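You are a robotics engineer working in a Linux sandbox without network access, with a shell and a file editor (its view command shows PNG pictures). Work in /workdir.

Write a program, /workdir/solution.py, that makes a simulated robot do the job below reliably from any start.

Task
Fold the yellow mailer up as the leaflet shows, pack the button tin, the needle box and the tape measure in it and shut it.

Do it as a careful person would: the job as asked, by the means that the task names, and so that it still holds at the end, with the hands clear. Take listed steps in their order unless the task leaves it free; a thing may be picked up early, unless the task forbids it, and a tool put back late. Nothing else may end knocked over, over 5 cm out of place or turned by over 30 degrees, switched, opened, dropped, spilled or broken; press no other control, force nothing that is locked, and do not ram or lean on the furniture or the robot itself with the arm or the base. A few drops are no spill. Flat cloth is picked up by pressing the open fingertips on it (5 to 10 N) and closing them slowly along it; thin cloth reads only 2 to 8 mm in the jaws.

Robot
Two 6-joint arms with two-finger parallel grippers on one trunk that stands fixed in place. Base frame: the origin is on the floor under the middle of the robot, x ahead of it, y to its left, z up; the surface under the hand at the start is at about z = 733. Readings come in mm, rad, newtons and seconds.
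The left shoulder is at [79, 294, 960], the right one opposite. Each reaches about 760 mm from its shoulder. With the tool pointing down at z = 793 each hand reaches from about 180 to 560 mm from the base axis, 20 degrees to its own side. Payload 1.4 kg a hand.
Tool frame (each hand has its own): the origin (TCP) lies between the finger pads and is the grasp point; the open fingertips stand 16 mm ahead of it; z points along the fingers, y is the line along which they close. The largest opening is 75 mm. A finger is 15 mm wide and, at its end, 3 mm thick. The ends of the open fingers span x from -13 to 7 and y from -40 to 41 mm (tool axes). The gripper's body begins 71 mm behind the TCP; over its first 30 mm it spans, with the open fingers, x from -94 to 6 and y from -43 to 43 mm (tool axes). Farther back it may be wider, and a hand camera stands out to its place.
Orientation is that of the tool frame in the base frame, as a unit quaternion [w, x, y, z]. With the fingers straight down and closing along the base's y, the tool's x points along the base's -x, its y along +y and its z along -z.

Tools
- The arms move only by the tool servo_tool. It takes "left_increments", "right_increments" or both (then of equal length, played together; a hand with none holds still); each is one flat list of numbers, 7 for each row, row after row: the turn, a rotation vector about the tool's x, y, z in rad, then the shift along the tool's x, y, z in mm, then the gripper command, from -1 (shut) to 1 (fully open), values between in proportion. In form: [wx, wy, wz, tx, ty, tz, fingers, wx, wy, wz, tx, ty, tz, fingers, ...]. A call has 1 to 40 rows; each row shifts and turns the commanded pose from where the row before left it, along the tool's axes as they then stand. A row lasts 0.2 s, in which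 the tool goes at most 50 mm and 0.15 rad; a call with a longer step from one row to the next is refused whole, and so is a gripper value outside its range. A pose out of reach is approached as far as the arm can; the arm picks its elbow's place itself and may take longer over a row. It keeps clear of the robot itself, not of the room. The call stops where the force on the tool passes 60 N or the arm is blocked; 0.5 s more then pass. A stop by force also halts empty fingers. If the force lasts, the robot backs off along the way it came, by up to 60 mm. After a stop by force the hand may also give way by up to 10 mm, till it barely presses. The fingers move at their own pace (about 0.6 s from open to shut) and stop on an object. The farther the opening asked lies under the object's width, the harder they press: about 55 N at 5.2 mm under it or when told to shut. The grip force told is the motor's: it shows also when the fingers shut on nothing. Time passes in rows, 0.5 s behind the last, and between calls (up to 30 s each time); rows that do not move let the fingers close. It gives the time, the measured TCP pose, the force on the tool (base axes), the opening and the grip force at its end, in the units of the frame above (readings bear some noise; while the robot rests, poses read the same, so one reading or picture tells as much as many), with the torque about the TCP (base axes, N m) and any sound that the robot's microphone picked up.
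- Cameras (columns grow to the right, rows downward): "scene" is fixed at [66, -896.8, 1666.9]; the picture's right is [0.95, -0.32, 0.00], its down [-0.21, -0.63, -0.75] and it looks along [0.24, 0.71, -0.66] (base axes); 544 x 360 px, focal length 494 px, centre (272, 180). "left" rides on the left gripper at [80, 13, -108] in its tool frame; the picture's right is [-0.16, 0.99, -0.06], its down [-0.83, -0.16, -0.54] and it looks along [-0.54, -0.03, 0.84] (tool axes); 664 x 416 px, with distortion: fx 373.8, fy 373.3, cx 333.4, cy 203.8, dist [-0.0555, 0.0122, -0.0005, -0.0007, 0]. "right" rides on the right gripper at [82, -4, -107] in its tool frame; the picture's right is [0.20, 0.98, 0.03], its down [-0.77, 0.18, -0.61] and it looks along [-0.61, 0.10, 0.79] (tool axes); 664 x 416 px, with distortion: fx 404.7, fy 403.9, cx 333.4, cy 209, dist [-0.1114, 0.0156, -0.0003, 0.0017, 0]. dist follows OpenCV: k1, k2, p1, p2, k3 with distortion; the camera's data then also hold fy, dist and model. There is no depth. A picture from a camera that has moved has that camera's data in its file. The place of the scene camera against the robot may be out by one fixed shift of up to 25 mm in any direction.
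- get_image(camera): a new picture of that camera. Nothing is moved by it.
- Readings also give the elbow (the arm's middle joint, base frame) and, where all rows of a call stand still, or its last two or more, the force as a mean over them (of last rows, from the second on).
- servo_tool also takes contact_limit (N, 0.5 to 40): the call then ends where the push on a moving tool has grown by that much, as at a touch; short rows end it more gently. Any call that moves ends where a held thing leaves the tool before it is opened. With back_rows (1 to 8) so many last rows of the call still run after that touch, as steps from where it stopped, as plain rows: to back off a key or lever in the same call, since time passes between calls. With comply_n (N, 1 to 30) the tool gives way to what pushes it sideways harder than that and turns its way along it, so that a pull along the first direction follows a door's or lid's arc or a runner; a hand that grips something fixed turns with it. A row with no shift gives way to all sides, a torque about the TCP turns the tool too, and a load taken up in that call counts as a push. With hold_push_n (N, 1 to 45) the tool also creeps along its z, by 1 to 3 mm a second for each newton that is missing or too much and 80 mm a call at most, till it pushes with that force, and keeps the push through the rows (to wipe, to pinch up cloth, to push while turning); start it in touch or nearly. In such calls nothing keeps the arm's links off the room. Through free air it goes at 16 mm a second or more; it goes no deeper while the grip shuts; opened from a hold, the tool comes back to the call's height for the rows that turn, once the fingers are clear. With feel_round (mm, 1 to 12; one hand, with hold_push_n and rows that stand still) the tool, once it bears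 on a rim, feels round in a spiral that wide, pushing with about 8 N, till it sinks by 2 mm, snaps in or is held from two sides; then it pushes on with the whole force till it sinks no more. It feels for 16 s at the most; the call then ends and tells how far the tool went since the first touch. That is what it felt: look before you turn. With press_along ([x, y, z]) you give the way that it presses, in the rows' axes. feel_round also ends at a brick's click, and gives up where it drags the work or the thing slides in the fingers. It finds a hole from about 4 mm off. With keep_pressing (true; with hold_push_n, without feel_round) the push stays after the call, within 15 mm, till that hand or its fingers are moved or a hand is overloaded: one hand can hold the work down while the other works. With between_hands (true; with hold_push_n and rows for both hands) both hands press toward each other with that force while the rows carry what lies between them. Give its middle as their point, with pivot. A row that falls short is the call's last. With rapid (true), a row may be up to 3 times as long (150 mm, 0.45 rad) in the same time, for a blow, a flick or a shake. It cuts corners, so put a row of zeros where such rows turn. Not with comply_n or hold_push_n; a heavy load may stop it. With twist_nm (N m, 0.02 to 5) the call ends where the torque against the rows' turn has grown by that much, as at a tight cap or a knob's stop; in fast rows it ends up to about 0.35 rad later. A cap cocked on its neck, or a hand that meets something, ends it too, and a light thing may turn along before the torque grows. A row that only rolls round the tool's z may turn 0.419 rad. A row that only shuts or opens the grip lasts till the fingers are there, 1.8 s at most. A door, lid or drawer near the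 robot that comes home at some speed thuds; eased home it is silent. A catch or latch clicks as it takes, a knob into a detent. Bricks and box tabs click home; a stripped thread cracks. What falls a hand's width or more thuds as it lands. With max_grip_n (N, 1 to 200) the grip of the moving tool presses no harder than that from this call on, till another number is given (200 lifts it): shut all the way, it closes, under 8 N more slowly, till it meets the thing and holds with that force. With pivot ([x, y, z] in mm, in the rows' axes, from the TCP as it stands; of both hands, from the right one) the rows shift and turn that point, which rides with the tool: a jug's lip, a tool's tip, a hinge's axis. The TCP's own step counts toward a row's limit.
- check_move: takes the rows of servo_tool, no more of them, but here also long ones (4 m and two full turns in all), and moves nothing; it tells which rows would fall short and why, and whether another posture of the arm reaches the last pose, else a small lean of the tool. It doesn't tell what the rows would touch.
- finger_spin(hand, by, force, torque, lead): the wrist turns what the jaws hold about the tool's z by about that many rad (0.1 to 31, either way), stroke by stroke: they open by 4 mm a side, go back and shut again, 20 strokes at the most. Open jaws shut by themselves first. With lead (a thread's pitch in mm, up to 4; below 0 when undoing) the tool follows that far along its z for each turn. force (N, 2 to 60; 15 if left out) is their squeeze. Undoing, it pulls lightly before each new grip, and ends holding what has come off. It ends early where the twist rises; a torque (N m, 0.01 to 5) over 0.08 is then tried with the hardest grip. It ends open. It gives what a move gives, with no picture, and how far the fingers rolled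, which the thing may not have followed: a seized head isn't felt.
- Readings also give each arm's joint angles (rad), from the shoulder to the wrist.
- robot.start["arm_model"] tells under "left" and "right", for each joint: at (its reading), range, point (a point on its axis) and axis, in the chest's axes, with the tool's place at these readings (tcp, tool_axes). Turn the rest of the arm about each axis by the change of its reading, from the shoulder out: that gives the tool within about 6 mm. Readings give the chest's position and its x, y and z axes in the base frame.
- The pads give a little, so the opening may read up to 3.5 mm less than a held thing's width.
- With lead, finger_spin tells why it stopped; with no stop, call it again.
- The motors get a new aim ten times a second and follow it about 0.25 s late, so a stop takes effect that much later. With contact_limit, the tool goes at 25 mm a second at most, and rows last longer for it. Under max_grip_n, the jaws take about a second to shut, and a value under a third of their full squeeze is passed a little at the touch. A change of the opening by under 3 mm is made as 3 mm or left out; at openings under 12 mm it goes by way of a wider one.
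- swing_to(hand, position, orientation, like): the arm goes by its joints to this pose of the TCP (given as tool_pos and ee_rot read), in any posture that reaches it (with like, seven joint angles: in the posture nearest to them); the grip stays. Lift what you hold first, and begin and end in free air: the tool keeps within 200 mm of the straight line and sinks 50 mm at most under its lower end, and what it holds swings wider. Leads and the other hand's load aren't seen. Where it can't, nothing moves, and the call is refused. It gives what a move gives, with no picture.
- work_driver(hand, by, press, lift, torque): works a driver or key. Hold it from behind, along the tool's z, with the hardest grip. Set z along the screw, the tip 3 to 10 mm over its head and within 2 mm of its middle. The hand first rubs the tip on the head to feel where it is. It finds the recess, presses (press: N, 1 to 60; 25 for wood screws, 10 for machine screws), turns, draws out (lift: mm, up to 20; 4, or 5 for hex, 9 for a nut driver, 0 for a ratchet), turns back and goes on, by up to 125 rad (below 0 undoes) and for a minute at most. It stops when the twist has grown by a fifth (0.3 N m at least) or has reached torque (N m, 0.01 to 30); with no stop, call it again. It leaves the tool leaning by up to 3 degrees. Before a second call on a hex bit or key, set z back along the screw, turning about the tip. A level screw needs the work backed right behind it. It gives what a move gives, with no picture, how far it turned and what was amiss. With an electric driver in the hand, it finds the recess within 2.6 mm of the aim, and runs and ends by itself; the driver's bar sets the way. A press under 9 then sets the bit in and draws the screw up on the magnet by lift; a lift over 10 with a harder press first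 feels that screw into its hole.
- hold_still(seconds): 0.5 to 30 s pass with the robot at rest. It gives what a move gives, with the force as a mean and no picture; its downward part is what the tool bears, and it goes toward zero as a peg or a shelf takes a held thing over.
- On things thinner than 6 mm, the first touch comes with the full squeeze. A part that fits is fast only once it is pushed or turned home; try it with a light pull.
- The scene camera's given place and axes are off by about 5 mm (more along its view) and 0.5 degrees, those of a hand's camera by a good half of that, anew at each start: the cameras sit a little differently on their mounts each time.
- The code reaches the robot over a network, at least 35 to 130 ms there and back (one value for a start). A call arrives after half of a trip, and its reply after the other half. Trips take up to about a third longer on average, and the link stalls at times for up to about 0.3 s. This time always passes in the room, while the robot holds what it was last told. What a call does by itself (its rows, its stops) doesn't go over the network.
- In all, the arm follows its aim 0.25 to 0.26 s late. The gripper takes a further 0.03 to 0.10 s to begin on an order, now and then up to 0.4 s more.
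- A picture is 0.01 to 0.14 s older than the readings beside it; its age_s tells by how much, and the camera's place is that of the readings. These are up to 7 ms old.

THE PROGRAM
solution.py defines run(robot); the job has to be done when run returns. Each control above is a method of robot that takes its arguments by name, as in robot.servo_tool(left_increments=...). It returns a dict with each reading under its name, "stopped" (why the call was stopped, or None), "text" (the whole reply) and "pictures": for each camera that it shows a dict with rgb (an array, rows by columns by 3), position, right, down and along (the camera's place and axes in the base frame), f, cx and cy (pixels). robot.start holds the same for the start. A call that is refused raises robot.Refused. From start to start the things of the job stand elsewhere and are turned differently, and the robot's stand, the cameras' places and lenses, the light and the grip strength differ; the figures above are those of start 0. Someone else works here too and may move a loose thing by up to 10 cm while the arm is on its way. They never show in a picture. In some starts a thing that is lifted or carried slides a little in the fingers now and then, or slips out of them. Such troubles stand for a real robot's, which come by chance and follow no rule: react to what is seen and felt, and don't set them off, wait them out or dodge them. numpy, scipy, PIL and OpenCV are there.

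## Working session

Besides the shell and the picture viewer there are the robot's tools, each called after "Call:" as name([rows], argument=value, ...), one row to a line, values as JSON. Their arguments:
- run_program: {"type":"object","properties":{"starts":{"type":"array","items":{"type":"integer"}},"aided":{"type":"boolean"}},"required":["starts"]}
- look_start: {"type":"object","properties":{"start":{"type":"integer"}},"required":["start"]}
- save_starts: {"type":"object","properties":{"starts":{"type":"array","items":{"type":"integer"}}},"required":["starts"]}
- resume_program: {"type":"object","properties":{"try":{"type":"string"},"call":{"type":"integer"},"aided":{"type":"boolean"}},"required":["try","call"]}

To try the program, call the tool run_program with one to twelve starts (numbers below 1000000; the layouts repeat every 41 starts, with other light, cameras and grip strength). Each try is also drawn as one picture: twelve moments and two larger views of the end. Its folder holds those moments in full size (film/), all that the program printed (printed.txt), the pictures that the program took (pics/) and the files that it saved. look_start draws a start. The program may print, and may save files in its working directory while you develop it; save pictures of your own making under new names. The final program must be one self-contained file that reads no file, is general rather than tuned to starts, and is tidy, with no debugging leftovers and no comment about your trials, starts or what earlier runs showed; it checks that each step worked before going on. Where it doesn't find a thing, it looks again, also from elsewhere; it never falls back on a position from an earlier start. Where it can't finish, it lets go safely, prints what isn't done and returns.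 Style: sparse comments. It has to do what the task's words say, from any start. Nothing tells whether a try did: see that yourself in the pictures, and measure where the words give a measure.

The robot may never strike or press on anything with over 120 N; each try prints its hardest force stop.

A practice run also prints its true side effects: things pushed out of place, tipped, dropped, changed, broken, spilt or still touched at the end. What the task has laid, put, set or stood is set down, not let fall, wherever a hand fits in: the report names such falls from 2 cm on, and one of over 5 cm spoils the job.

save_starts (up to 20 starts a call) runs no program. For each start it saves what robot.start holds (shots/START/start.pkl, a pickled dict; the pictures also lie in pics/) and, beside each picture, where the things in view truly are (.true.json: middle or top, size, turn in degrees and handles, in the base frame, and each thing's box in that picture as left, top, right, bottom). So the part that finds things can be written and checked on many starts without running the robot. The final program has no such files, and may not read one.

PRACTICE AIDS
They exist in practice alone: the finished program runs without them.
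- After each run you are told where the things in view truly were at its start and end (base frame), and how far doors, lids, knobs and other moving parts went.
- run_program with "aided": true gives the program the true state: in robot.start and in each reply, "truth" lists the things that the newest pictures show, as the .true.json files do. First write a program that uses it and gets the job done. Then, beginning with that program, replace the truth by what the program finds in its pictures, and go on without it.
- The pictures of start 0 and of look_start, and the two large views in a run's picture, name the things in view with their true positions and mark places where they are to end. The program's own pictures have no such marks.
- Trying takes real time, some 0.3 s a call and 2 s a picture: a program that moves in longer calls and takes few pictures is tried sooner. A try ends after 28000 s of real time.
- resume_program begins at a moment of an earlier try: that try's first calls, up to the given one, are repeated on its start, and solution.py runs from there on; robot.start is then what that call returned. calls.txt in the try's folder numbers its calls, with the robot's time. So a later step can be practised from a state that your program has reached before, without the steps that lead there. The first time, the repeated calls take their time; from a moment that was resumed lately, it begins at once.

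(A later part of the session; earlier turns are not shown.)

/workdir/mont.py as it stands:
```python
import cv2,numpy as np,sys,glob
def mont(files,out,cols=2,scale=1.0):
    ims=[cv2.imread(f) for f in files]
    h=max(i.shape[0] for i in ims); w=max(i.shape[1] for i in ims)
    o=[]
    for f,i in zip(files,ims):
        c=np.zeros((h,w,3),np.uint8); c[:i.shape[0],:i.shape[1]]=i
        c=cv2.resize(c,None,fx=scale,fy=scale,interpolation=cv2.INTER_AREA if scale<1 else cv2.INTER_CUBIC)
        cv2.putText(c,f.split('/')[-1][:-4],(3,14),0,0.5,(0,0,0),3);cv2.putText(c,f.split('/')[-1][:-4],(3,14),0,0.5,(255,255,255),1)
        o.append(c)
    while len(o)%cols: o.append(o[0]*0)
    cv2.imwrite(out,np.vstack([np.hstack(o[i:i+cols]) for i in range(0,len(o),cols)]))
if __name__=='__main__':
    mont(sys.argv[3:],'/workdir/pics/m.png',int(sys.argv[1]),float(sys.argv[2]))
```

View /workdir/pics/m.png

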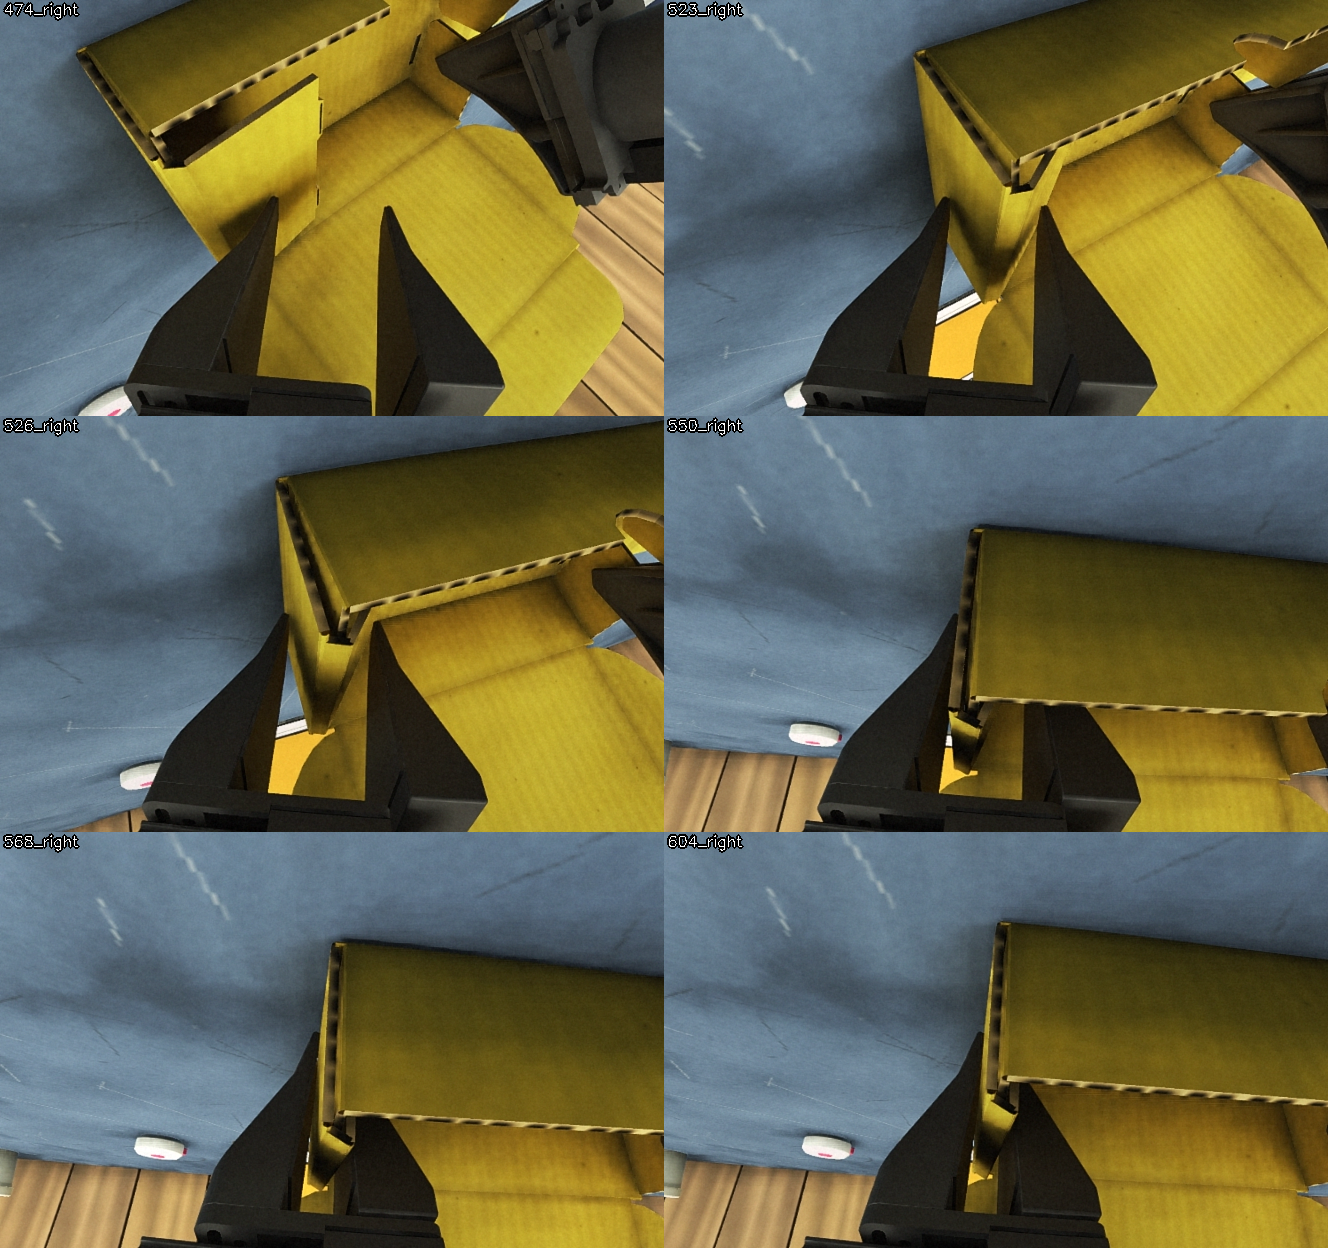

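```bash
cd /workdir && for s in 0 1 2 3 4 8 9 39; do echo == $s; sed -n '/^CK 6/,/^CK 9/p' runs/107_start$s/log.txt | grep -v '^CK' | grep -E 'f=|bear|fE' | cut -c1-110; done
```

```text
== 0
 296  422s look_round 687 0.86: f=21~21 box(439,0,-90) err(-1,0,0)
      bear 10.3
 318  462s look_round 769 0.81: f=82~82 b=~42 box(442,-1,-90) err(1,0,0)
 324  467s look_round 799 0.84: f=82~82 RfE=-1~-2 box(442,-1,-90) err(1,0,0)
 335  486s look_round 767 0.80: f=82~82 RfE=-1~-2 box(409,1,-90) err(2,0,0)
 340  497s sweep_front_ear 317 0.83: f=90~91 b=39 box(407,3,-89) err(0,2,0) l e(-3,-1,-3) P(0,0,-18) g2
 348  516s sweep_front_ear 314 0.85: RfE=91~91 box(408,2,-89) err(1,0,-1) l e(-3,0,-3) P(0,0,-18) g2
 352  522s sweep_front_ear: f=82 box(408,2,-89) err(1,0,-1)
 357  527s look_round 850 0.86: f=82~82 LfE=-0~-2 box(408,2,-89) err(2,-1,-1)
 362  538s sweep_front_ear 320 0.84: f=90~90 box(406,2,-89) err(1,0,0) r e(4,-2,-2) P(0,0,-18) g2
 370  558s sweep_front_ear 332 0.90: LfE=89~89 box(406,1,-89) err(1,0,0) r e(4,-2,-2) P(0,0,-18) g2
 374  563s sweep_front_ear: f=83 box(406,1,-89) err(1,0,0)
== 1
 282  399s look_round 743 0.87: f=21~21 box(429,-2,-90) err(-2,1,1)
      bear 7.7
 303  439s look_round 852 0.85: f=81~80 b=~41 box(432,-2,-90) err(2,1,1)
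 309  444s look_round 857 0.87: f=81~81 RfE=-1~-2 box(432,-2,-90) err(2,1,1)
 321  464s look_round 866 0.86: f=81~80 RfE=-1~-1 box(407,0,-91) err(1,0,1)
 326  474s sweep_front_ear 318 0.85: f=90~91 b=38 box(403,1,-90) err(1,0,0) l e(0,-3,-2) P(0,0,-18) g2
 334  494s sweep_front_ear 317 0.85: RfE=89~90 box(404,2,-91) err(1,1,0) l e(0,-3,-2) P(0,0,-18) g2
 338  499s sweep_front_ear: f=81 box(404,2,-91) err(0,1,1)
 343  505s look_round 902 0.88: f=81~81 LfE=-1~-2 box(405,1,-90) err(1,1,1)
 348  515s sweep_front_ear 340 0.88: f=90~90 box(406,0,-90) err(3,1,1) r e(0,1,-2) P(0,0,-18) g2
 356  535s sweep_front_ear 363 0.94: LfE=94~94 box(405,0,-90) err(2,1,1) r e(0,1,-2) P(0,0,-18) g2
 360  541s sweep_front_ear: f=82 box(405,0,-90) err(1,0,1)
== 2
 348  501s look_round 729 0.88: f=20~21 box(436,-4,-90) err(-1,-2,0)
      bear 6.1
 369  541s look_round 828 0.85: f=80~80 b=~41 box(441,-7,-90) err(1,-1,0)
 375  546s look_round 845 0.86: f=80~80 RfE=-1~-2 box(441,-7,-90) err(1,-1,0)
 386  566s look_round 807 0.81: f=80~80 RfE=-1~-2 box(405,-1,-90) err(1,-1,0)
 391  576s sweep_front_ear 336 0.87: f=90~91 b=38 box(402,1,-90) err(3,-1,0) l e(-2,-1,-2) P(0,0,-18) g2
 399  596s sweep_front_ear 334 0.87: RfE=89~89 box(403,2,-89) err(1,1,0) l e(-2,0,-3) P(0,0,-18) g2
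 403  602s sweep_front_ear: f=80 box(403,2,-89) err(0,1,0)
 408  608s look_round 877 0.86: f=80~80 LfE=-1~-2 box(404,2,-89) err(2,0,0)
 413  618s sweep_front_ear 344 0.87: f=90~91 box(404,2,-89) err(2,0,0) r e(3,-1,-1) P(0,0,-18) g2
 421  638s sweep_front_ear 326 0.86: LfE=90~90 box(405,-1,-90) err(2,-1,0) r e(2,0,-1) P(0,0,-18) g2
 425  643s sweep_front_ear: f=80 box(405,-1,-90) err(1,-1,0)
== 3
 329  477s look_round 664 0.86: f=20~21 box(433,-3,-90) err(-1,-1,0)
      bear 9.9
 351  519s look_round 793 0.85: f=82~81 b=~41 box(435,-2,-90) err(1,1,0)
 357  525s look_round 785 0.84: f=82~81 RfE=-1~-2 box(435,-3,-90) err(1,0,0)
 368  544s look_round 738 0.78: f=82~81 RfE=-1~-2 box(407,0,-90) err(1,0,1)
 373  555s sweep_front_ear 309 0.86: f=90~91 b=39 box(404,1,-90) err(1,1,1) l e(-1,-2,-1) P(0,0,-18) g2
 381  576s sweep_front_ear 312 0.88: RfE=92~92 box(404,2,-90) err(1,2,1) l e(-1,-2,-1) P(0,0,-18) g2
 385  582s sweep_front_ear: f=82 box(404,2,-90) err(1,2,1)
 390  588s look_round 837 0.85: f=82~82 LfE=-1~-1 box(403,1,-90) err(1,1,1)
 395  598s sweep_front_ear 325 0.87: f=90~90 box(402,0,-90) err(1,0,1) r e(2,-1,-1) P(0,0,-18) g2
 403  619s sweep_front_ear 314 0.88: LfE=90~90 box(402,-1,-90) err(1,-1,1) r e(2,-1,-1) P(0,0,-18) g2
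 407  625s sweep_front_ear: f=82 box(402,-1,-90) err(1,-1,1)
== 4
 339  487s look_round 722 0.87: f=20~20 box(428,-4,-90) err(-2,0,-1)
      bear 8.2
 361  528s look_round 783 0.81: f=81~81 b=~41 box(431,-5,-89) err(1,0,-1)
 367  533s look_round 795 0.82: f=81~81 RfE=-1~-1 box(430,-4,-89) err(0,0,0)
 378  553s look_round 779 0.78: f=82~81 RfE=-1~-1 box(407,-2,-90) err(0,-1,0)
 383  564s sweep_front_ear 326 0.85: f=90~91 b=40 box(403,0,-90) err(0,0,0) l e(1,-3,-2) P(0,0,-18) g2
 391  584s sweep_front_ear 318 0.86: RfE=90~90 box(404,1,-90) err(0,1,0) l e(1,-3,-2) P(0,0,-18) g2
 395  590s sweep_front_ear: f=82 box(404,1,-90) err(0,1,0)
 400  595s look_round 822 0.79: f=82~82 LfE=-1~103 box(404,0,-90) err(0,1,0)
 405  606s sweep_front_ear 301 0.79: f=90~90 box(403,-1,-90) err(2,0,0) r e(0,0,0) P(0,0,-18) g2
 413  624s sweep_front_ear 309 0.83: LfE=-1~-1 box(403,-1,-90) err(1,-1,0) r e(0,0,0) P(0,0,-18) g2
 415  625s sweep_front_ear 308 0.83: f=90~90 box(403,-1,-90) err(1,-1,0) r e(0,0,0) P(0,0,-18) g2
 423  646s sweep_front_ear 323 0.90: LfE=90~90 box(403,-2,-90) err(1,-2,0) r e(0,0,0) P(0,0,-18) g2
 427  651s sweep_front_ear: f=82 box(403,-2,-90) err(0,-2,0)
== 8
 303  435s look_round 713 0.88: f=21~21 box(430,-5,-89) err(-2,-1,0)
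      bear 7.0
 324  476s look_round 797 0.82: f=80~80 b=~41 box(432,-5,-89) err(0,-1,0)
 330  482s look_round 783 0.81: f=80~80 RfE=-1~-2 box(432,-5,-89) err(0,-1,0)
 341  502s look_round 805 0.81: f=80~80 RfE=-1~-1 box(408,1,-90) err(0,-2,0)
 346  512s sweep_front_ear 356 0.85: f=90~91 b=38 box(406,1,-90) err(1,-1,0) l e(1,-1,0) P(0,0,-18) g2
 354  532s sweep_front_ear 350 0.90: RfE=88~88 box(406,2,-90) err(0,0,-1) l e(1,-1,0) P(0,0,-18) g2
 358  538s sweep_front_ear: f=80 box(406,2,-90) err(2,2,-1)
 363  544s look_round 874 0.87: f=80~80 LfE=-1~-2 box(404,0,-90) err(0,0,-1)
 368  555s sweep_front_ear 297 0.83: f=90~90 box(403,-2,-90) err(0,-1,0) r e(1,0,-2) P(0,0,-18) g2
 376  575s sweep_front_ear 312 0.88: LfE=95~95 box(403,-2,-90) err(0,-1,0) r e(1,0,-2) P(0,0,-18) g2
 380  581s sweep_front_ear: f=81 box(403,-2,-90) err(0,-1,0)
== 9
 320  450s look_round 713 0.92: f=16~16 box(434,-1,-91) err(0,0,0)
      bear 7.2
 342  492s look_round 780 0.83: f=82~81 b=~40 box(435,-2,-91) err(1,0,0)
 348  497s look_round 776 0.83: f=82~81 RfE=-1~-2 box(435,-2,-91) err(1,0,0)
 359  516s look_round 755 0.81: f=82~81 RfE=-1~-2 box(405,-2,-90) err(0,0,0)
 364  527s sweep_front_ear 312 0.86: f=90~91 b=38 box(401,-2,-90) err(1,0,0) l e(-1,-3,-1) P(0,0,-18) g2
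 372  547s sweep_front_ear 310 0.89: RfE=86~86 box(401,-1,-90) err(1,1,0) l e(-1,-3,-1) P(0,0,-18) g2
 376  553s sweep_front_ear: f=82 box(401,-1,-90) err(1,1,0)
 381  559s look_round 830 0.85: f=82~82 LfE=-1~-1 box(400,-1,-90) err(1,1,0)
 386  570s sweep_front_ear 329 0.88: f=90~90 box(399,-1,-90) err(2,1,0) r e(2,-4,-4) P(0,0,-18) g2
 394  590s sweep_front_ear 331 0.91: LfE=88~88 box(399,-2,-90) err(1,0,0) r e(1,-4,-3) P(0,0,-18) g2
 398  595s sweep_front_ear: f=82 box(399,-2,-90) err(1,0,0)
== 39
 305  435s look_round 682 0.86: f=21~21 box(440,1,-89) err(-2,-3,-1)
      bear 5.4
 326  475s look_round 797 0.81: f=80~80 b=~41 box(444,-1,-89) err(1,-3,-1)
 332  480s look_round 807 0.81: f=80~80 RfE=-1~-0 box(444,-2,-89) err(0,-4,-1)
 344  501s look_round 788 0.79: f=80~81 RfE=-1~-1 box(406,1,-90) err(1,-1,0)
 349  511s sweep_front_ear 352 0.82: f=90~91 b=39 box(406,2,-89) err(-1,-1,0) l e(-4,3,-1) P(0,0,-18) g2
 357  531s sweep_front_ear 341 0.81: RfE=89~90 box(408,2,-89) err(0,-1,-1) l e(-4,4,-1) P(0,0,-18) g2
 361  537s sweep_front_ear: f=81 box(408,2,-89) err(-3,-2,-1)
 366  543s look_round 843 0.83: f=81~81 LfE=-1~-2 box(411,1,-89) err(0,-2,-1)
 371  553s sweep_front_ear 350 0.88: f=90~90 box(411,2,-89) err(1,-2,0) r e(1,-2,-3) P(0,0,-18) g2
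 379  573s sweep_front_ear 354 0.89: LfE=84~83 box(411,1,-89) err(1,-2,0) r e(1,-1,-3) P(0,0,-18) g2
 383  579s sweep_front_ear: f=81 box(411,1,-89) err(1,-2,0)
```

```bash
cd /workdir && sed -n '1,/^CK 1 /p' runs/107_start1/log.txt | cut -c1-150; sed -n '/^CK 11/,$p' runs/107_start1/log.txt | cut -c1-150 | head -12; cat src/setup.py src/pack.py
```

```text
  50   58s survey: box(425,5,-82) err(0,0,0)
CK 0 survey call 50
  54   needle box (528,216,723) seen (536,223,723,36) true(538,218,738,33,0)
  59   needle box (536,223,723) seen (531,221,723,36) true(538,218,738,33,0)
  63   needle box (531,221,723) seen (536,221,723,32) true(538,218,738,33,0)
  77   needle box (396,482,723) seen (393,478,723,28) true(403,481,738,26,0)
  82   98s look_round 840 0.92: box(425,5,-82) err(0,0,0)
  93  116s look_round 796 0.92: box(402,3,-91) err(0,-1,-1)
  95  118s square_up: box(402,3,-91) err(0,-1,-1)
CK 1 square_up call 95
CK 11 fold_side -1 call 521
      resync right (-2,-2,-1) (0,1,0)
 528  809s look_round 809 0.81: Li=86 box(405,3,-87) err(3,2,0)
 532   button tin (260,672,723) seen (222,606,721,-8) true(439,343,739,-164,0)
 537   button tin (222,606,721) seen (229,611,721,-1) true(439,343,739,-164,0)
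 541   button tin (229,611,721) seen (233,551,723,3) true(439,343,739,-164,0)
 547   button tin (229,611,721) seen (232,604,721,0) true(439,343,739,-164,0)
 551   button tin (232,604,721) seen (234,543,723,0) true(439,343,739,-164,0)
 557   button tin (232,604,721) seen (231,601,721,1) true(439,343,739,-164,0)
 561   button tin (231,601,721) seen (226,534,723,7) true(439,343,739,-164,0)
 567   button tin (231,601,721) seen (228,605,721,0) true(439,343,739,-164,0)
 571   button tin (228,605,721) seen (224,528,710,4) true(439,343,739,-164,0)


MIDDLE = vec(0, 62, 0)
# Inside corners of the blank's outline: where a fingertip is set down, and where it is then aimed.
NOTCHES = {'front': ((170, -76, 0), (149, -60, 0)), 'back': ((170, 76, 0), (149, 60, 0)),
           'wing': ((132, 127, 0), (99, 116, 0)), 'tuck': ((104, 240, 0), (84, 222, 0))}
PAIRS = [('back', 'front'), ('front', 'back'), ('tuck', 'front'), ('front', 'tuck'), ('wing', 'front'), ('front', 'wing'),
         ('wing', 'wing')]


def placed_at(box, middle, yaw):
    x, y, _ = middle - rz(yaw) @ MIDDLE
    return {**box, 'x': x, 'y': y, 'yaw': yaw}


def partway(a, b, t):
    ends = [origin(box) + rz(box['yaw']) @ MIDDLE for box in (a, b)]
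    return placed_at(a, ends[0] + t * (ends[1] - ends[0]), a['yaw'] + t * wrap(b['yaw'] - a['yaw']))


def swept(a, b):
    return np.concatenate([carry(frames(partway(a, b, t)), OWNER[::2], EDGE[::2]) for t in np.linspace(0, 1, 30)])


def hover(pose):
    """Where a hand's camera sees well what it would take at this pose."""
    return pose.moved(70 * UP + 65 * unit(pose.R[:, 0] * (1, 1, 0)))


class Setup(Bench):
    """Finds everything, clears the work place and slides the mailer about."""

    def survey(self):
        for _ in range(3):
            views = self.tour(OVERVIEW + STUDY[::2])
            score, blank = find_blank(views[:2 * len(OVERVIEW)], self.box)
            blank = score > 0.5 and self.sight.study(views, blank)
            if blank:
                self.box = blank
                found = find_things([self.sight.placed(view) for view in views], blank['z'])
                self.things = {name: thing for name, (score, thing) in found.items() if score > 0.45}
                self.table = Table(views, blank, self.things.values())
                if len(self.things) == len(THINGS):
                    return
        raise Trouble('not found: ' + (', '.join(set(THINGS) - set(self.things)) if self.table else 'the mailer'))

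    def study(self):
        for _ in range(2):
            blank = self.sight.study(self.tour(STUDY[::-1]), self.box)
            if blank:
                self.box = blank
                return
            self.find_mailer()
        raise Trouble('the pictures of the blank disagree')

    def berth(self, x):
        """The mailer squared up before the robot, as far ahead up to x as there is room for it."""
        for x in np.arange(x, 300, -5.0):
            goal = {**self.box, 'x': x, 'y': 0.0, 'yaw': -90.0}
            edges = carry(frames(goal), OWNER, EDGE)
            if self.table.room(edges[edges[:, 2] < goal['z'] + 80]) > 24:
                break
        return goal

    def route(self, goal):
        """Places by which the mailer gets to a goal without touching anything fixed."""
        for x in np.arange(goal['x'] + 62, 330, -5.0):
            if self.table.room(vec(x, 0, 0)) > 265:
                break
        stops = [self.box, *(placed_at(goal, vec(x, 0, 0), box['yaw']) for box in (self.box, goal)), goal]
        return stops[next((k for k in (3, 2) if self.passable(stops[k])), 1):]

    def passable(self, goal):
        return self.table.room(swept(self.box, goal)) >= min(18, self.table.room(swept(self.box, self.box)) - 4)

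    def track(self, s, points, swings=(0, 60, -70)):
        """Poses that slide the shut fingertips along the table through these points, as far as the arm can."""
        path = []
        for p, step in zip(points, np.diff(points, axis=0, prepend=points[:1])):
            way, home = step / max(np.linalg.norm(step), 1e-3), homeward(s, p)
            poses = (Pose(p + tilt / 10 * UP, stance(home + s * swings[0], home + 180, tilt), 0, 2.2 * (way - UP))
                     for tilt in range(0, 57, 7))
            pose = next((pose for pose in poses if self.rig.reaches(HAND[s], pose, pose.moved(40 * UP))), None)
            # Friction wedges a fingertip against the table where it is pushed ahead of its arm.
            if not pose or self.table.depth(p) < 8 or UP @ self.rig.give(HAND[s], pose) @ (UP - 1.45 * way) < 0:
                return max(path, self.track(s, points, swings[1:]) if swings[1:] else [], key=len)
            path.append(pose)
        return path

    def push(self, paths):
        self.go({s: [*self.rig.detour(HAND[s], path[0].moved(40 * UP)), path[0].moved(9 * UP)]
                 for s, path in paths.items()})
        self.go({s: path[0].moved(push=-3 * UP) for s, path in paths.items()}, 30, rest=1)
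        paths = {s: [pose.moved((self.at(s).p - path[0].p) * UP, push=pose.push) for pose in path]
                 for s, path in paths.items()}
        self.go(paths, 60, rest=1)
        self.go({s: path[-1].moved(push=0.3 * path[-1].push) for s, path in paths.items()}, rest=1)
        self.go({s: [self.at(s).moved(gap=0), self.at(s).moved(40 * UP, 0)] for s in paths})

    def steer(self, goal):
        """Takes the flat blank toward a goal between two fingertips in opposite notches, as far as they can."""
        stages, best = [self.box] + [partway(self.box, goal, t) for t in np.linspace(0, 1, 13)], [(), ()]
        for pair in PAIRS:
            for k in (1, -1):
                points = {s: np.array([origin(box) + rz(box['yaw']) @ (vec(k * s, 1, 1) * NOTCHES[notch][i > 0])
                                       for i, box in enumerate(stages)]) for s, notch in zip(HAND, pair)}
                apart = np.cumprod((points[-1] - points[1])[:, 1] > 185).sum()
                if apart > len(best):
                    best = max(best, list(zip(*(self.track(s, points[s][:apart]) for s in HAND))), key=len)
        if len(best) > 3:
            self.push(dict(zip(HAND, zip(*best))))
            self.box = stages[len(best) - 1]
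        return len(best) > 3

    def shove(self):
        """Pushes the flat blank toward the work place with one hand, from a notch through its middle."""
        M, options = rz(self.box['yaw']), []
        wanted = vec(WORK + 30, 0, self.box['z']) - origin(self.box) - M @ MIDDLE
        for entry, notch in [*NOTCHES.values(), ((0, -130, 0), (0, -108, 0))]:
            for m in (vec(1, 1, 1), vec(-1, 1, 1)):
                way = M @ unit(vec(0, 55, 0) - m * notch)
                shift, points = way * min(80, way @ wanted), [origin(self.box) + M @ (m * p) for p in (entry, notch)]
                for s in HAND if way @ unit(wanted) > 0.3 else ():
                    path = self.track(s, points + [points[1] + shift])
                    goal = {**self.box, 'x': self.box['x'] + shift[0], 'y': self.box['y'] + shift[1]}
                    if len(path) == 3 and s * points[0][1] < 150 and self.passable(goal):
                        options.append((shift @ wanted - s * points[0][1], s, path, goal))
        if not options:
            raise Trouble('the mailer is out of reach')
        _, s, path, goal = max(options, key=lambda option: option[0])
        self.withdraw(-s)
        self.push({s: path})
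        self.box = goal

    def square_up(self):
        for n in range(12):
            goal = self.berth(WORK - 8)
            stops = self.route(goal)
            self.clear(np.concatenate([swept(a, b) for a, b in zip([self.box] + stops, stops)]))
            self.find_mailer()
            if np.linalg.norm(origin(goal) - origin(self.box)) < 9 + n and abs(wrap(self.box['yaw'] + 90)) < 3 + n / 2:
                self.box['yaw'] = wrap(self.box['yaw'] + 90) - 90
                return
            if not self.steer(self.route(goal)[0]):
                self.shove()
        raise Trouble('the mailer will not slide into place')

    def in_the_way(self, p, sweep):
        return (abs(p[1]) < 365 - 0.8 * max(0, p[0] - 520)
                or np.linalg.norm(sweep[:, :2] - p[:2], axis=1).min() < 65)

    def clear(self, sweep):
        for _ in range(8):
            names = [name for name, thing in self.things.items() if self.in_the_way(thing.p, sweep)]
            if not names:
                return
            self.put_aside(max(names, key=lambda name: abs(self.things[name].p[1])), sweep)
        raise Trouble('the work place cannot be cleared')

    def grasp_at(self, thing, bearing, tilt, lean=0):
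        gap = min(75, 2 * thing.half[1] + 26)
        R = rz(bearing) @ rx(lean) @ stance(0, 180, tilt)
        return Pose(thing.p + (6 + gap / 2 * abs(R[2, 1])) * UP, R, gap)

    def grasps(self, thing, tilts, leans=(0, 12, -12, 22, -22)):
        """The ways to take a thing, best first: side, tilt and pose."""
        others = np.concatenate([t.outline() for t in self.things.values() if t.name != thing.name]
                                + [[t.p] for t in self.things.values() if t.name != thing.name])
        options = []
        for s in HAND:
            home = homeward(s, thing.p)
            for bearing in home + np.arange(-105, 106, 15) if thing.round else (thing.yaw, thing.yaw + 180):
                for rank, tilt in enumerate(tilts):
                    for lean in leans:
                        pose = self.grasp_at(thing, bearing, tilt, lean)
                        near = abs((others - thing.p) @ rz(bearing))[:, :2] - (24, pose.gap / 2 + 12)
                        cost = (abs(wrap(bearing - home)) / 90 + rank + abs(lean) / 3 + s * thing.p[1] / 30
                                + max(0, 8 - near.max(1).min()))
                        options.append((cost, s, tilt, pose))
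        for _, s, tilt, pose in sorted(options, key=lambda option: option[0]):
            if self.rig.reaches(HAND[s], pose, hover(pose)) and all(map(self.spares_mailer, (pose, hover(pose)))):
                yield s, tilt, pose

    def sighted(self, thing, views, z=None):
        masks = [~tones(view, self.box['z']).bare & (view.card == 0) for view in views]
        if z is None:
            near = (np.linalg.norm((GRID - thing.p)[..., :2], axis=2) < 130) & (self.table.distance > 10)
            score, seen = find_things(views, self.box['z'], near)[thing.name]
            guess = seen if score > 0.45 else thing
        else:
            guess = Thing(thing.name, vec(*thing.p[:2], z), thing.yaw)
        seen, share = fit_thing(views, masks, guess)
        return seen if share > 0.85 else None

    def seek(self, name):
        for stops in (OVERVIEW, OVERVIEW[::-1]):
            score, self.things[name] = find_things(self.tour(stops), self.box['z'], self.table.distance > 10)[name]
            if score > 0.45:
                return self.park(*HAND)
        raise Trouble('the %s is not to be found' % name)

    def pick(self, name, plan):
        """Takes a thing in the way that plan chooses for it as it is last seen; gives that choice."""
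        for _ in range(6):
            thing = self.things[name]
            choice = plan(thing)
            if not choice:
                return None
            s, pose = choice[:2]
            self.withdraw(-s)
            self.lift(s)
            self.go({s: self.rig.detour(HAND[s], hover(pose))}, 180)
            seen = self.sighted(thing, self.views(s))
            if not seen:
                self.seek(name)
                continue
            self.things[name], twist = seen, 0 if seen.round else wrap(2 * (seen.yaw - thing.yaw)) / 2
            if np.linalg.norm(seen.p - thing.p) > 10 or abs(twist) > 8:
                continue
            pose = Pose(pose.p + seen.p - thing.p, rz(twist) @ pose.R, pose.gap)
            self.go({s: [pose.moved(36 * UP), pose.moved(6 * UP)]}, 70)
            self.go({s: pose.moved(-4 * UP, push=-5 * UP)}, 30, rest=2)
            # The touch tells the table's height here, and with it a close picture places the thing exactly.
            rise = self.at(s).p[2] + 4 - pose.p[2]
            close = rise < 13 and self.sighted(seen, self.views(s), seen.p[2] + rise)
            if close and np.linalg.norm((close.p - seen.p)[:2]) < 18:
                self.go({s: pose.moved(close.p - seen.p)}, 40, rest=1)
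                self.rig.settle(HAND[s], within=1.5)
                if abs(self.grip(s, force=14) / (2 * seen.half[1]) - 0.97) < 0.2:
                    return choice
            self.grip(s, pose.gap)
            self.lift(s)
        raise Trouble('the %s cannot be picked up' % name)

    def deliver(self, s, name, way, landing):
        """Carries a thing low over the table, then along a way, and sets it down; tells whether it stayed held."""
        self.rig.carried = {HAND[s]: self.at(s).gap}
        try:
            self.go({s: self.aim(s).moved(36 * UP)}, 70)
            level = [pose.moved((way[0].p - pose.p) * UP) for pose in self.rig.detour(HAND[s], way[0])]
            self.go({s: level + way[1:]}, 100)
            self.rig.settle(HAND[s], within=1.5)
            self.go({s: [pose.moved(push=-2 * UP) for pose in landing]}, 30, rest=1)
            return True
        except Trouble as why:
            print('%s: %s' % (name, why))
            self.rig.wait(1)
            if self.rig.holds():
                self.go({s: self.aim(s).moved((landing[0].p - self.aim(s).p) * UP)}, 40, rest=1)
                self.grip(s, self.at(s).gap + 10)
            return False
        finally:
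            self.rig.carried, self.things[name].p = {}, vec(*self.at(s).p[:2], self.box['z'])

    def put_aside(self, name, sweep):
        """Sets a thing down beside the work place, turned so that it is easy to take again."""
        spots = [vec(x, y * s, self.box['z']) for x in range(260, 560, 20) for y in range(385, 560, 20) for s in HAND]
        spots = [p for p in spots if self.table.depth(p) > 70 and self.table.room(p) > 90
                 and np.linalg.norm(sweep[:, :2] - p[:2], axis=1).min() > 80
                 and all(np.linalg.norm(t.p - p) > 100 for t in self.things.values() if t.name != name)]

        def plan(thing):
            for s, tilt, pose in self.grasps(thing, (20, 30, 10, 40, 0, -10)):
                for p in sorted(spots, key=lambda p: np.linalg.norm(p - thing.p) + 2 * abs(p[0] - 400))[:60]:
                    down = self.grasp_at(Thing(name, p), homeward(s, p), tilt).moved(gap=0)
                    if self.rig.reaches(HAND[s], down):
                        return s, pose, down, Thing(name, p, homeward(s, p))

        choice = self.pick(name, plan)
        if not choice:
            raise Trouble('the %s is out of reach' % name)
        s, pose, down, self.things[name] = choice
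        self.deliver(s, name, [down.moved(36 * UP), down.moved(8 * UP)], [down])
        self.grip(s, pose.gap)
        self.go({s: [self.aim(s).moved(36 * UP), hover(self.aim(s))]})
        seen = self.sighted(self.things[name], self.views(s))
        if seen:
            self.things[name] = seen
        else:
            self.seek(name)


# Where each thing is set down in the tray, and how far it is then slid toward the middle.
LAYOUT = {'button tin': (50, 19, 0), 'needle box': (-8, 2, 0), 'tape measure': (-57, 19, 10)}


class Pack(Sides):
    end = 1

    def stowing(self, thing):
        """How to take a thing so that the hand fits into the tray with it."""
        x, y, slide = LAYOUT[thing.name]
        for s, tilt, pose in self.grasps(thing, (20, 30, 10) if thing.round else (30, 38, 20), (0, 12, -12)):
            if thing.name == next(iter(LAYOUT)):
                self.end = s
            # The hand leans away from the upright lid, which would catch the wrist.
            axes, z = (rx(18) @ stance(0, 180, 20), 17) if thing.round else (stance(-90, 90, max(tilt, 30)), 9)
            k = s * self.end
            way = [self.pose(s, p, axes) for p in ((230, -15, 48), (165, -15, 48), (140, -12, 90), (k * x, y - 18, 90),
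                                                   (k * x, y - 7, 45), (k * x, y, z), (k * (x + slide), y, z))]
            if self.rig.reaches(HAND[s], *way):
                return s, pose, way

    def in_tray(self, name, views):
        where = (abs((GRID - origin(self.box)) @ rz(self.box['yaw']))[..., :2] < (80, 48)).all(2)
        for other in list(LAYOUT)[:list(LAYOUT).index(name)]:
            where &= self.things[other].distance(GRID) > 8
        score, seen = find_things(views, self.box['z'] + 3, where)[name]
        if score > 0.35:
            self.things[name] = seen
        return score > 0.35

    def pack(self, name):
        for _ in range(5):
            views = self.centre_tray().views
            if np.linalg.norm(self.things[name].p - origin(self.box)) < 200:
                self.go({1: self.pose(1, (45, -18, 100), (0, 180, 5), 75)})
                if self.in_tray(name, views + self.views(1)):
                    return
                self.park(1)
            choice = self.pick(name, self.stowing)
            if not choice:
                self.put_aside(name, swept(self.box, self.box))
                continue
            s, _, way = choice
            if self.deliver(s, name, way[:-2], way[-2:]):
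                self.grip(s, self.at(s).gap + 7)
                self.go({s: [pose.moved(gap=self.aim(s).gap) for pose in way[4:2:-1]]}, 70)
        raise Trouble('the %s is not in the mailer' % name)
```

```bash
cd /workdir && cat src/table.py; python3 - <<'E'
from mont import mont
import glob
f=sorted(glob.glob('runs/107_start1/pics/*scene.png'))[0]
mont([f,'runs/107_start1/s0532.png','runs/107_start1/s0054.png','runs/107_start1/s0077.png'],'pics/m.png',2,0.8)
E
```

```text
THINGS = {'needle box': (40, 17, 20), 'button tin': (26, 26, 23.5), 'tape measure': (25, 25, 19.5)}
Tones = namedtuple('Tones', 'bare red white green')


class Thing:
    def __init__(self, name, p, yaw=0.0):
        self.name, self.p, self.yaw, self.scale = name, p, yaw, 1.0
        self.half, self.height = vec(*THINGS[name][:2], 0), THINGS[name][2]
        self.round = self.half[0] == self.half[1]

    def outline(self, margin=0.0):
        corners = [rz(a)[0] for a in range(0, 360, 20)] if self.round else [(1, 1, 0), (-1, 1, 0), (-1, -1, 0), (1, -1, 0)]
        return (np.array(corners) * (self.scale * self.half + margin)) @ rz(self.yaw).T + self.p

    def distance(self, points):
        flat = abs((points - self.p) @ rz(self.yaw))[..., :2]
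        return np.linalg.norm(flat, axis=-1) - self.half[0] if self.round else (flat - self.half[:2]).max(-1)


def tones(view, z):
    """Sorts the pixels by how their colour differs from the table's."""
    uv, seen = view.project(GRID[80:155:2, ::2] + z * UP)
    col, row = uv[seen].astype(int).T
    level = np.log(cv2.GaussianBlur(view.smooth, (0, 0), 1) + 12)
    table = level[row, col][(view.free[row, col] > 0) & (view.card[row, col] == 0)]
    r, g, b = cv2.split(level - np.median(table if len(table) > 30 else level[view.votes.repeat(2, 0).repeat(2, 1) < 0], 0))
    warm, light = r - g, (r + g + b) / 3
    white = (light > 0.3) & (g - b < 0.42) & (warm < 0.5) & (r - b > 0.15)
    return Tones((r - b < 0.17) & (abs(g - b) < 0.17) & (abs(light + 0.15) < 0.65), warm > 0.5 + 0.4 * np.maximum(g - b, 0),
                 white, (g - b > 0.22) & (warm < 0.08))


def blur(layer, kernel):
    return cv2.filter2D(layer, -1, (kernel / kernel.sum()).astype('f4'), borderType=cv2.BORDER_CONSTANT)


def stamp(thing, margin):
    corners = np.round(((thing.outline(margin) - thing.p)[:, 1::-1] / 4 + 16) * 16).astype('i4')
    return cv2.fillPoly(np.zeros((33, 33)), [corners], 1, shift=4)


def plan_view(views, layers, z):
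    """Lays layers of several pictures out on the grid; near pictures count most."""
    weights = [from_above(v, v.free, z) * (300 / np.linalg.norm(GRID + z * UP - v.p, axis=2)) ** 6 for v in views]
    return [sum(from_above(v, layer, z) * w for v, layer, w in zip(views, same, weights)) / (sum(weights) + 1e-4)
            for same in zip(*layers)]


def find_things(views, z, where=True):
    """For each thing, how well the likeliest of the given cells fits it, and the thing there."""
    _, red, white, green = plan_view(views, [tones(v, z) for v in views], z + 20)
    near = where & (np.hypot(GRID[..., 0] - 60, abs(GRID[..., 1]) - 300) < 740)
    found = {}
    for name in THINGS:
        for yaw in range(0, 180, 12 if name == 'needle box' else 180):
            thing = Thing(name, np.zeros(3), yaw)
            body, ring = stamp(thing, -3), stamp(thing, 16) - stamp(thing, 7)
            if name == 'button tin':
                score = np.minimum(blur(red + white, body), 2 * blur(red, body)) - 1.5 * blur(red, ring)
            elif name == 'tape measure':
                score = (np.minimum(blur(red + white - 2 * green, body), 1.4 * blur(white, body)) - 1.5 * blur(white, ring)
                         + np.minimum(blur(red, stamp(thing, -15)) - 0.25, 0))
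            else:
                score = (1.2 * blur(white + green - 2 * red, body) - blur(white + green / 2, ring)
                         + 5 * (np.minimum(blur(green, stamp(thing, 3)), 0.08) + np.minimum(blur(white, body), 0.1) - 0.18))
            cell = np.unravel_index(np.where(near, score, -9).argmax(), score.shape)
            if name not in found or score[cell] > found[name][0]:
                found[name] = score[cell], Thing(name, GRID[cell] + z * UP, yaw)
    return found


def fit_thing(views, masks, thing):
    """Lays the thing's outline on what the masks mark; gives it, and the share of it that is marked."""
    def shaped(d):
        other = copy.copy(thing)
        other.p, other.yaw = thing.p + (*d[:2], 0), thing.yaw + 2 * d[2]
        other.scale = np.clip(1 + d[3] / 60, 0.88, 1.12)
        return other

    def marks(d):
        foot, out = shaped(d).outline(), []
        for view, mask in zip(views, masks):
            uv, seen = view.project(np.r_[foot, foot + thing.height * UP])
            if seen.any():
                hull = cv2.convexHull(np.round(uv * 16).astype('i4'))
                inside = cv2.fillPoly(np.zeros(mask.shape, 'u1'), [hull], 1, shift=4) > 0
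                out.append(mask[inside & (view.free > 0)])
        return np.concatenate(out + [[0]])

    best = climb(lambda d: (marks(d) - 0.6).sum(), np.zeros(4), (5, 2, 0.7))
    return shaped(best), marks(best).mean()


class Table:
    """The front edge of the table, and how far each place lies from what stands on it besides the job's things."""

    def __init__(self, views, blank, things):
        layers = [(tones(v, blank['z']).bare, v.card, v.free) for v in views]
        bare, card, seen = plan_view(views, layers, blank['z'])
        own = cv2.dilate(footprint(blank), np.ones((7, 7)))
        for thing in things:
            own |= np.linalg.norm((GRID - thing.p)[..., :2], axis=2) < thing.half[0] + 25
        votes = np.where(own, 0.02, 2 * bare - seen - 0.05)[:110, 75:275]
        x, y = GRID[:110, 75:275, 0], GRID[:110, 75:275, 1]
        self.front, self.skew = max(((a, b) for a in range(120, 400, 4) for b in np.arange(-0.3, 0.3, 0.015)),
                                    key=lambda line: votes[x > line[0] + line[1] * y].sum())
        taken = (bare < 0.4 * seen) & (own == 0) & (self.depth(GRID) > 60)
        taken = cv2.morphologyEx(taken.astype('u1'), cv2.MORPH_OPEN, np.ones((5, 5)))
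        self.distance = 4 * cv2.distanceTransform(1 - taken, cv2.DIST_L2, 5)

    def depth(self, p):
        return p[..., 0] - self.front - self.skew * p[..., 1]

    def room(self, points):
        cells = np.clip(np.round((points - GRID[0, 0])[..., :2] / 4).astype(int), 0, np.array(GRID.shape[:2]) - 1)
        return self.distance[cells[..., 0], cells[..., 1]].min()
```

View /workdir/pics/m.png

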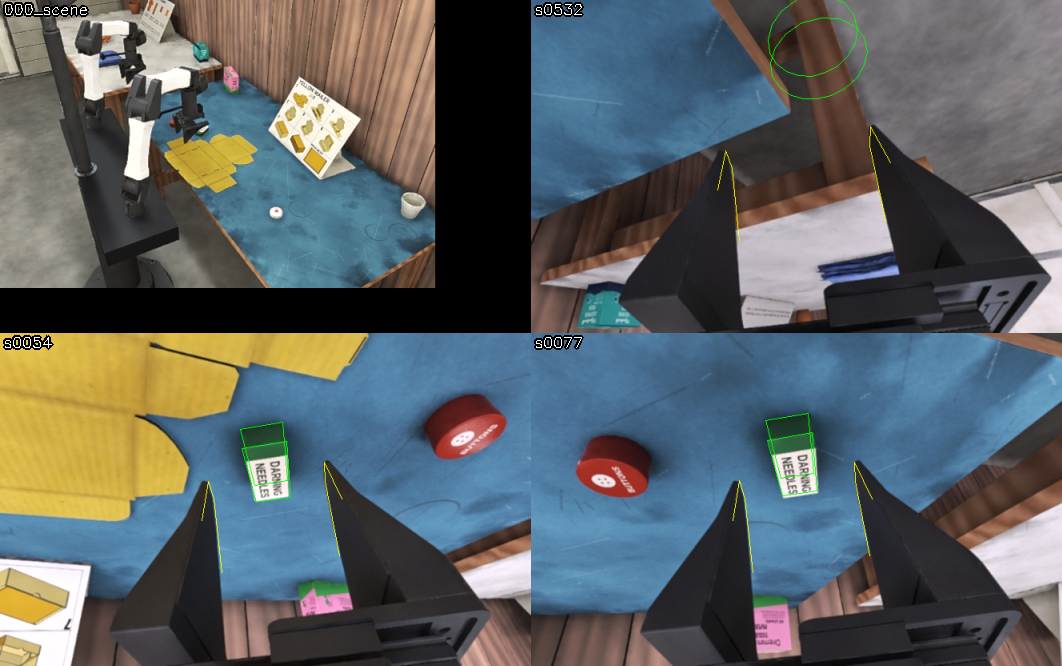

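```bash
cd /workdir && ls *.py *.sh | tr '\n' ' '; cat src/sight.py; cat ckl.py; ls shots/1 shots/1/pics; cat shots/1/pics/*left.true.json | head -c 700
```

```text
b.sh ckl.py clear.py crop.py d1.py d2.py d3.py d4.py d5.py d6.py devcal.py dr.sh dry.py drysteps.py lg.sh lib.py lk.py lk2.py lk3.py mont.py ov.sh pv.py reach.py rep.py solution.py t.py t0.py t1.py t10.py t11.py t12.py t13.py t2.py t20.py t21.py t22.py t23.py t24.py t25.py t26.py t27.py t3.py t30.py t31.py t32.py t33.py t34.py t35.py t36.py t37.py t4.py t5.py t50.py t51.py t52.py t6.py t7.py t8.py t9.py v.sh vw.py w1.py 

GRID = np.stack(np.meshgrid(np.arange(0, 1000, 4.0), np.arange(-700, 700, 4.0), 0.0, indexing='ij'), -1)[:, :, 0]


def from_above(view, layer, z):
    """A layer of a picture laid out on the grid at height z; zero where it isn't seen."""
    uv, seen = view.project(GRID + z * UP)
    return cv2.remap(layer.astype('f4') * view.free, uv.astype('f4'), None, cv2.INTER_LINEAR) * seen


def footprint(state):
    R, t = frames(state)
    cells = np.zeros(GRID.shape[:2], 'u1')
    for k, (*_, outline) in enumerate(PANELS.values()):
        cv2.fillPoly(cells, [np.round((outline @ R[k].T + t[k] - GRID[0, 0])[:, 1::-1] / 4).astype('i4')], 1)
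    return cells


def find_blank(views, box):
    votes = sum(from_above(view, 2 * view.card - 1, box['z']) for view in views).clip(-1, 1)
    votes = cv2.copyMakeBorder(votes, 75, 75, 75, 75, cv2.BORDER_CONSTANT)
    best = []
    for yaw in range(-270, 90, 5):
        stamp = footprint({**box, 'x': 300, 'y': -400, 'yaw': yaw})[:151, :151].astype('f4')
        _, score, _, (j, i) = cv2.minMaxLoc(cv2.matchTemplate(votes, stamp, cv2.TM_CCORR))
        best.append((score / stamp.sum(), {**box, 'x': GRID[i, j, 0], 'y': GRID[i, j, 1], 'yaw': yaw}))
    return max(best, key=lambda b: b[0])


def fingertips(view):
    """Where the ends of the open fingers seem to lie in the tool's axes."""
    tips = []
    for side in (-39, 39):
        Y, Z = np.meshgrid(side + np.arange(-14, 14, 0.1), np.arange(30, 0, -0.1))
        uv = view.pixels((np.stack([np.full(Y.shape, 6), Y, Z], -1) - view.mount[0]) @ view.mount[1])[0]
        patch = cv2.remap(view.rgb.max(2).astype('f4'), uv.astype('f4'), None, cv2.INTER_LINEAR)
        dark = patch < (np.percentile(patch[-60:], 5) + np.median(patch)) / 2 + 1
        _, labels, stats, _ = cv2.connectedComponentsWithStats(dark.astype('u1'))
        finger = labels == 1 + stats[1:, 4].argmax()
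        row = np.argmax(finger.sum(1) >= 15)
        tips.append((6, np.average(Y[row:row + 20], weights=finger[row:row + 20] + 1e-9), Z[row, 0]))
    return tips


class Sight:
    """The hands' cameras. Pictures of the flat blank tell by how much the arms' readings are off."""

    def __init__(self, rig):
        self.rig = rig
        self.tints, self.tips = {h: [] for h in HANDS}, {h: [] for h in HANDS}
        self.fixes, self.places = [], []

    def view(self, h):
        rig = self.rig
        view = View(rig.robot.get_image(camera=h)['pictures'][h], np.median(self.tints[h] or [(0.5, 1.0)], 0))
        p, R = rig.read(h)
        view.hand, view.q, view.mount = h, rig.angles(h), (R.T @ (view.p - p), R.T @ view.R)
        for k in HANDS:
            solids = rig.arm[k].solids(rig.angles(k), rig.last[k + '_opening'])
            self.placed(view).hide(solids[:3] if k == h else solids)
        if rig.last[h + '_opening'] > 74.5:
            self.tips[h].append(fingertips(view))
        return view

    def placed(self, view):
        view.p, view.R = self.rig.arm[view.hand].camera(view.q, view.mount)
        return view

    def fix(self, view, blank):
        """Finds where a picture was taken against the flat blank."""
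        nudge = climb(lambda d: likeness([view.nudged(d * (5, 5, 5, 1, 1, 1))], blank, 0), np.zeros(6), (3, 1, 0.4))
        fit = refine([view.nudged(nudge * (5, 5, 5, 1, 1, 1))], blank, {}, (25, 4), (14, 10, 7, 5, 3, 2.5, 2.5))
        if fit.met < 60 or fit.share < 0.7:
            return False
        seen, M = fit.views[0], rz(blank['yaw'])
        noise = fit.cover + np.diag(np.repeat((0.4, 0.12), 3) ** 2)
        self.fixes.append((view.hand, view.q, view.mount, self.rig.arm[view.hand].terms(view.q), len(self.places) - 1,
                           M.T @ (seen.p - origin(blank)), M.T @ seen.R, np.linalg.inv(np.linalg.cholesky(noise))))
        r, g, b = np.median(view.smooth[::2, ::2][silhouette(seen, frames(blank)) & (view.votes != 0)], 0)
        self.tints[view.hand].append((b / g, g / r))
        return True

    def calibrate(self, blank):
        """Fits both arms' errors and the blank's places to all fixes; gives the newest place."""
        arms, n = self.rig.arm, len(ERRORS)
        tips = {h: np.median(self.tips[h], 0) for h in HANDS}

        def misses(x):
            errors, places, out, mounts = dict(zip(HANDS, (x[:n], x[n:2 * n]))), x[2 * n + 1:].reshape(-1, 3), [], {}
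            for h, q, mounts[h], terms, k, p, R, whiten in self.fixes:
                (a, A), M = arms[h].camera(q, mounts[h], errors[h], terms), rz(places[k, 2])
                D = A.T @ M @ R
                miss = whiten @ np.r_[A.T @ (M @ p + (*places[k, :2], x[2 * n]) - a),
                                      np.degrees((D - D.T)[(2, 0, 1), (1, 2, 0)]) / 2]
                out.append(miss / (1 + miss @ miss / 30) ** 0.25)
            for h, (c, _) in mounts.items():
                lean, shift = turn(np.radians(errors[h][33:])), errors[h][30:33]
                out += [1000 * (unit(lean @ (tip - c)) - unit(vec(6, y, 16) - c - shift))
                        for tip, y in zip(tips[h], (-39.5, 38.5))]
            return np.concatenate([*out, x[:2 * n] / np.tile(ERRORS, 2), (x[2 * n:] - first[2 * n:]) / 50])

        first = np.r_[arms['left'].errors, arms['right'].errors, blank['z'], np.ravel(self.places)]
        x = least_squares(misses, first, method='lm', ftol=1e-3).x
        good = np.linalg.norm(misses(x)[:6 * len(self.fixes)].reshape(-1, 6), axis=1) < 6.5
        self.fixes = [fix for fix, ok in zip(self.fixes, good) if ok]
        for h, errors in zip(HANDS, (x[:n], x[n:2 * n])):
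            arms[h].errors = errors
            self.rig.rebase(h)
        self.places = list(x[2 * n + 1:].reshape(-1, 3))
        blank = {**blank, 'z': x[2 * n], **dict(zip(PLACE, self.places[-1]))}
        return blank if good.all() else self.calibrate(blank)

    def study(self, views, blank):
        """Takes in pictures of the blank at one place; gives that place, or None if too few of them agree."""
        before = list(self.fixes)
        self.places.append([blank[k] for k in PLACE])
        for _ in range(2):
            self.fixes = list(before)
            count = sum(self.fix(self.placed(view), blank) for view in views)
            blank = self.calibrate(blank)
        kept = [fix[0] for fix in self.fixes if fix[4] == len(self.places) - 1]
        if len(kept) > 0.8 * count and all(kept.count(h) >= 3 for h in HANDS):
            return blank
        self.fixes = before
        self.calibrate(blank)
import pickle,os,sys
src=open('solution.py').read();exec(src.split('import pickle')[0])
def undump(f):
    class U(pickle.Unpickler):
        def persistent_load(s,x): return None if x=='robot' else globals()[x]
    return U(open(f,'rb')).load()
def cks(start): return sorted(('ck2/'+k for k in os.listdir('ck2') if k.split('_')[0]==str(start)),key=os.path.getmtime)
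shots/1:
pics
start.pkl

shots/1/pics:
000_left.json
000_left.png
000_left.true.json
000_right.json
000_right.png
000_right.true.json
000_scene.json
000_scene.png
000_scene.true.json
{"time_s": 0.0, "things": [{"name": "yellow mailer", "centre": [433.0, 0.0, 728.0], "size": [196.0, 118.0, 3.0], "yaw": -83.0, "tilt": 0, "foot_top_z": [727.0, 730.0], "box": [-40, 186, 90, 278]}, {"name": "button tin", "centre": [448.0, 339.0, 739.0], "size": [50.0, 50.0, 25.0], "yaw": -164.0, "tilt": 0, "foot_top_z": [727.0, 752.0], "box": [248, 206, 260, 241]}, {"name": "yellow mailer inside", "top": [437.0, 1.0, 730.0], "size": [152.0, 91.0], "yaw": -83.0}, {"name": "needle box", "centre": [546.0, 213.0, 738.0], "size": [76.0, 32.0, 22.0], "yaw": 33.0, "tilt": 0, "foot_top_z": [727.0, 748.0], "box": [145, 259, 181, 292]}, {"name": "tape measure", "centre": [559.0, -429.0, 736.0], "size":
```

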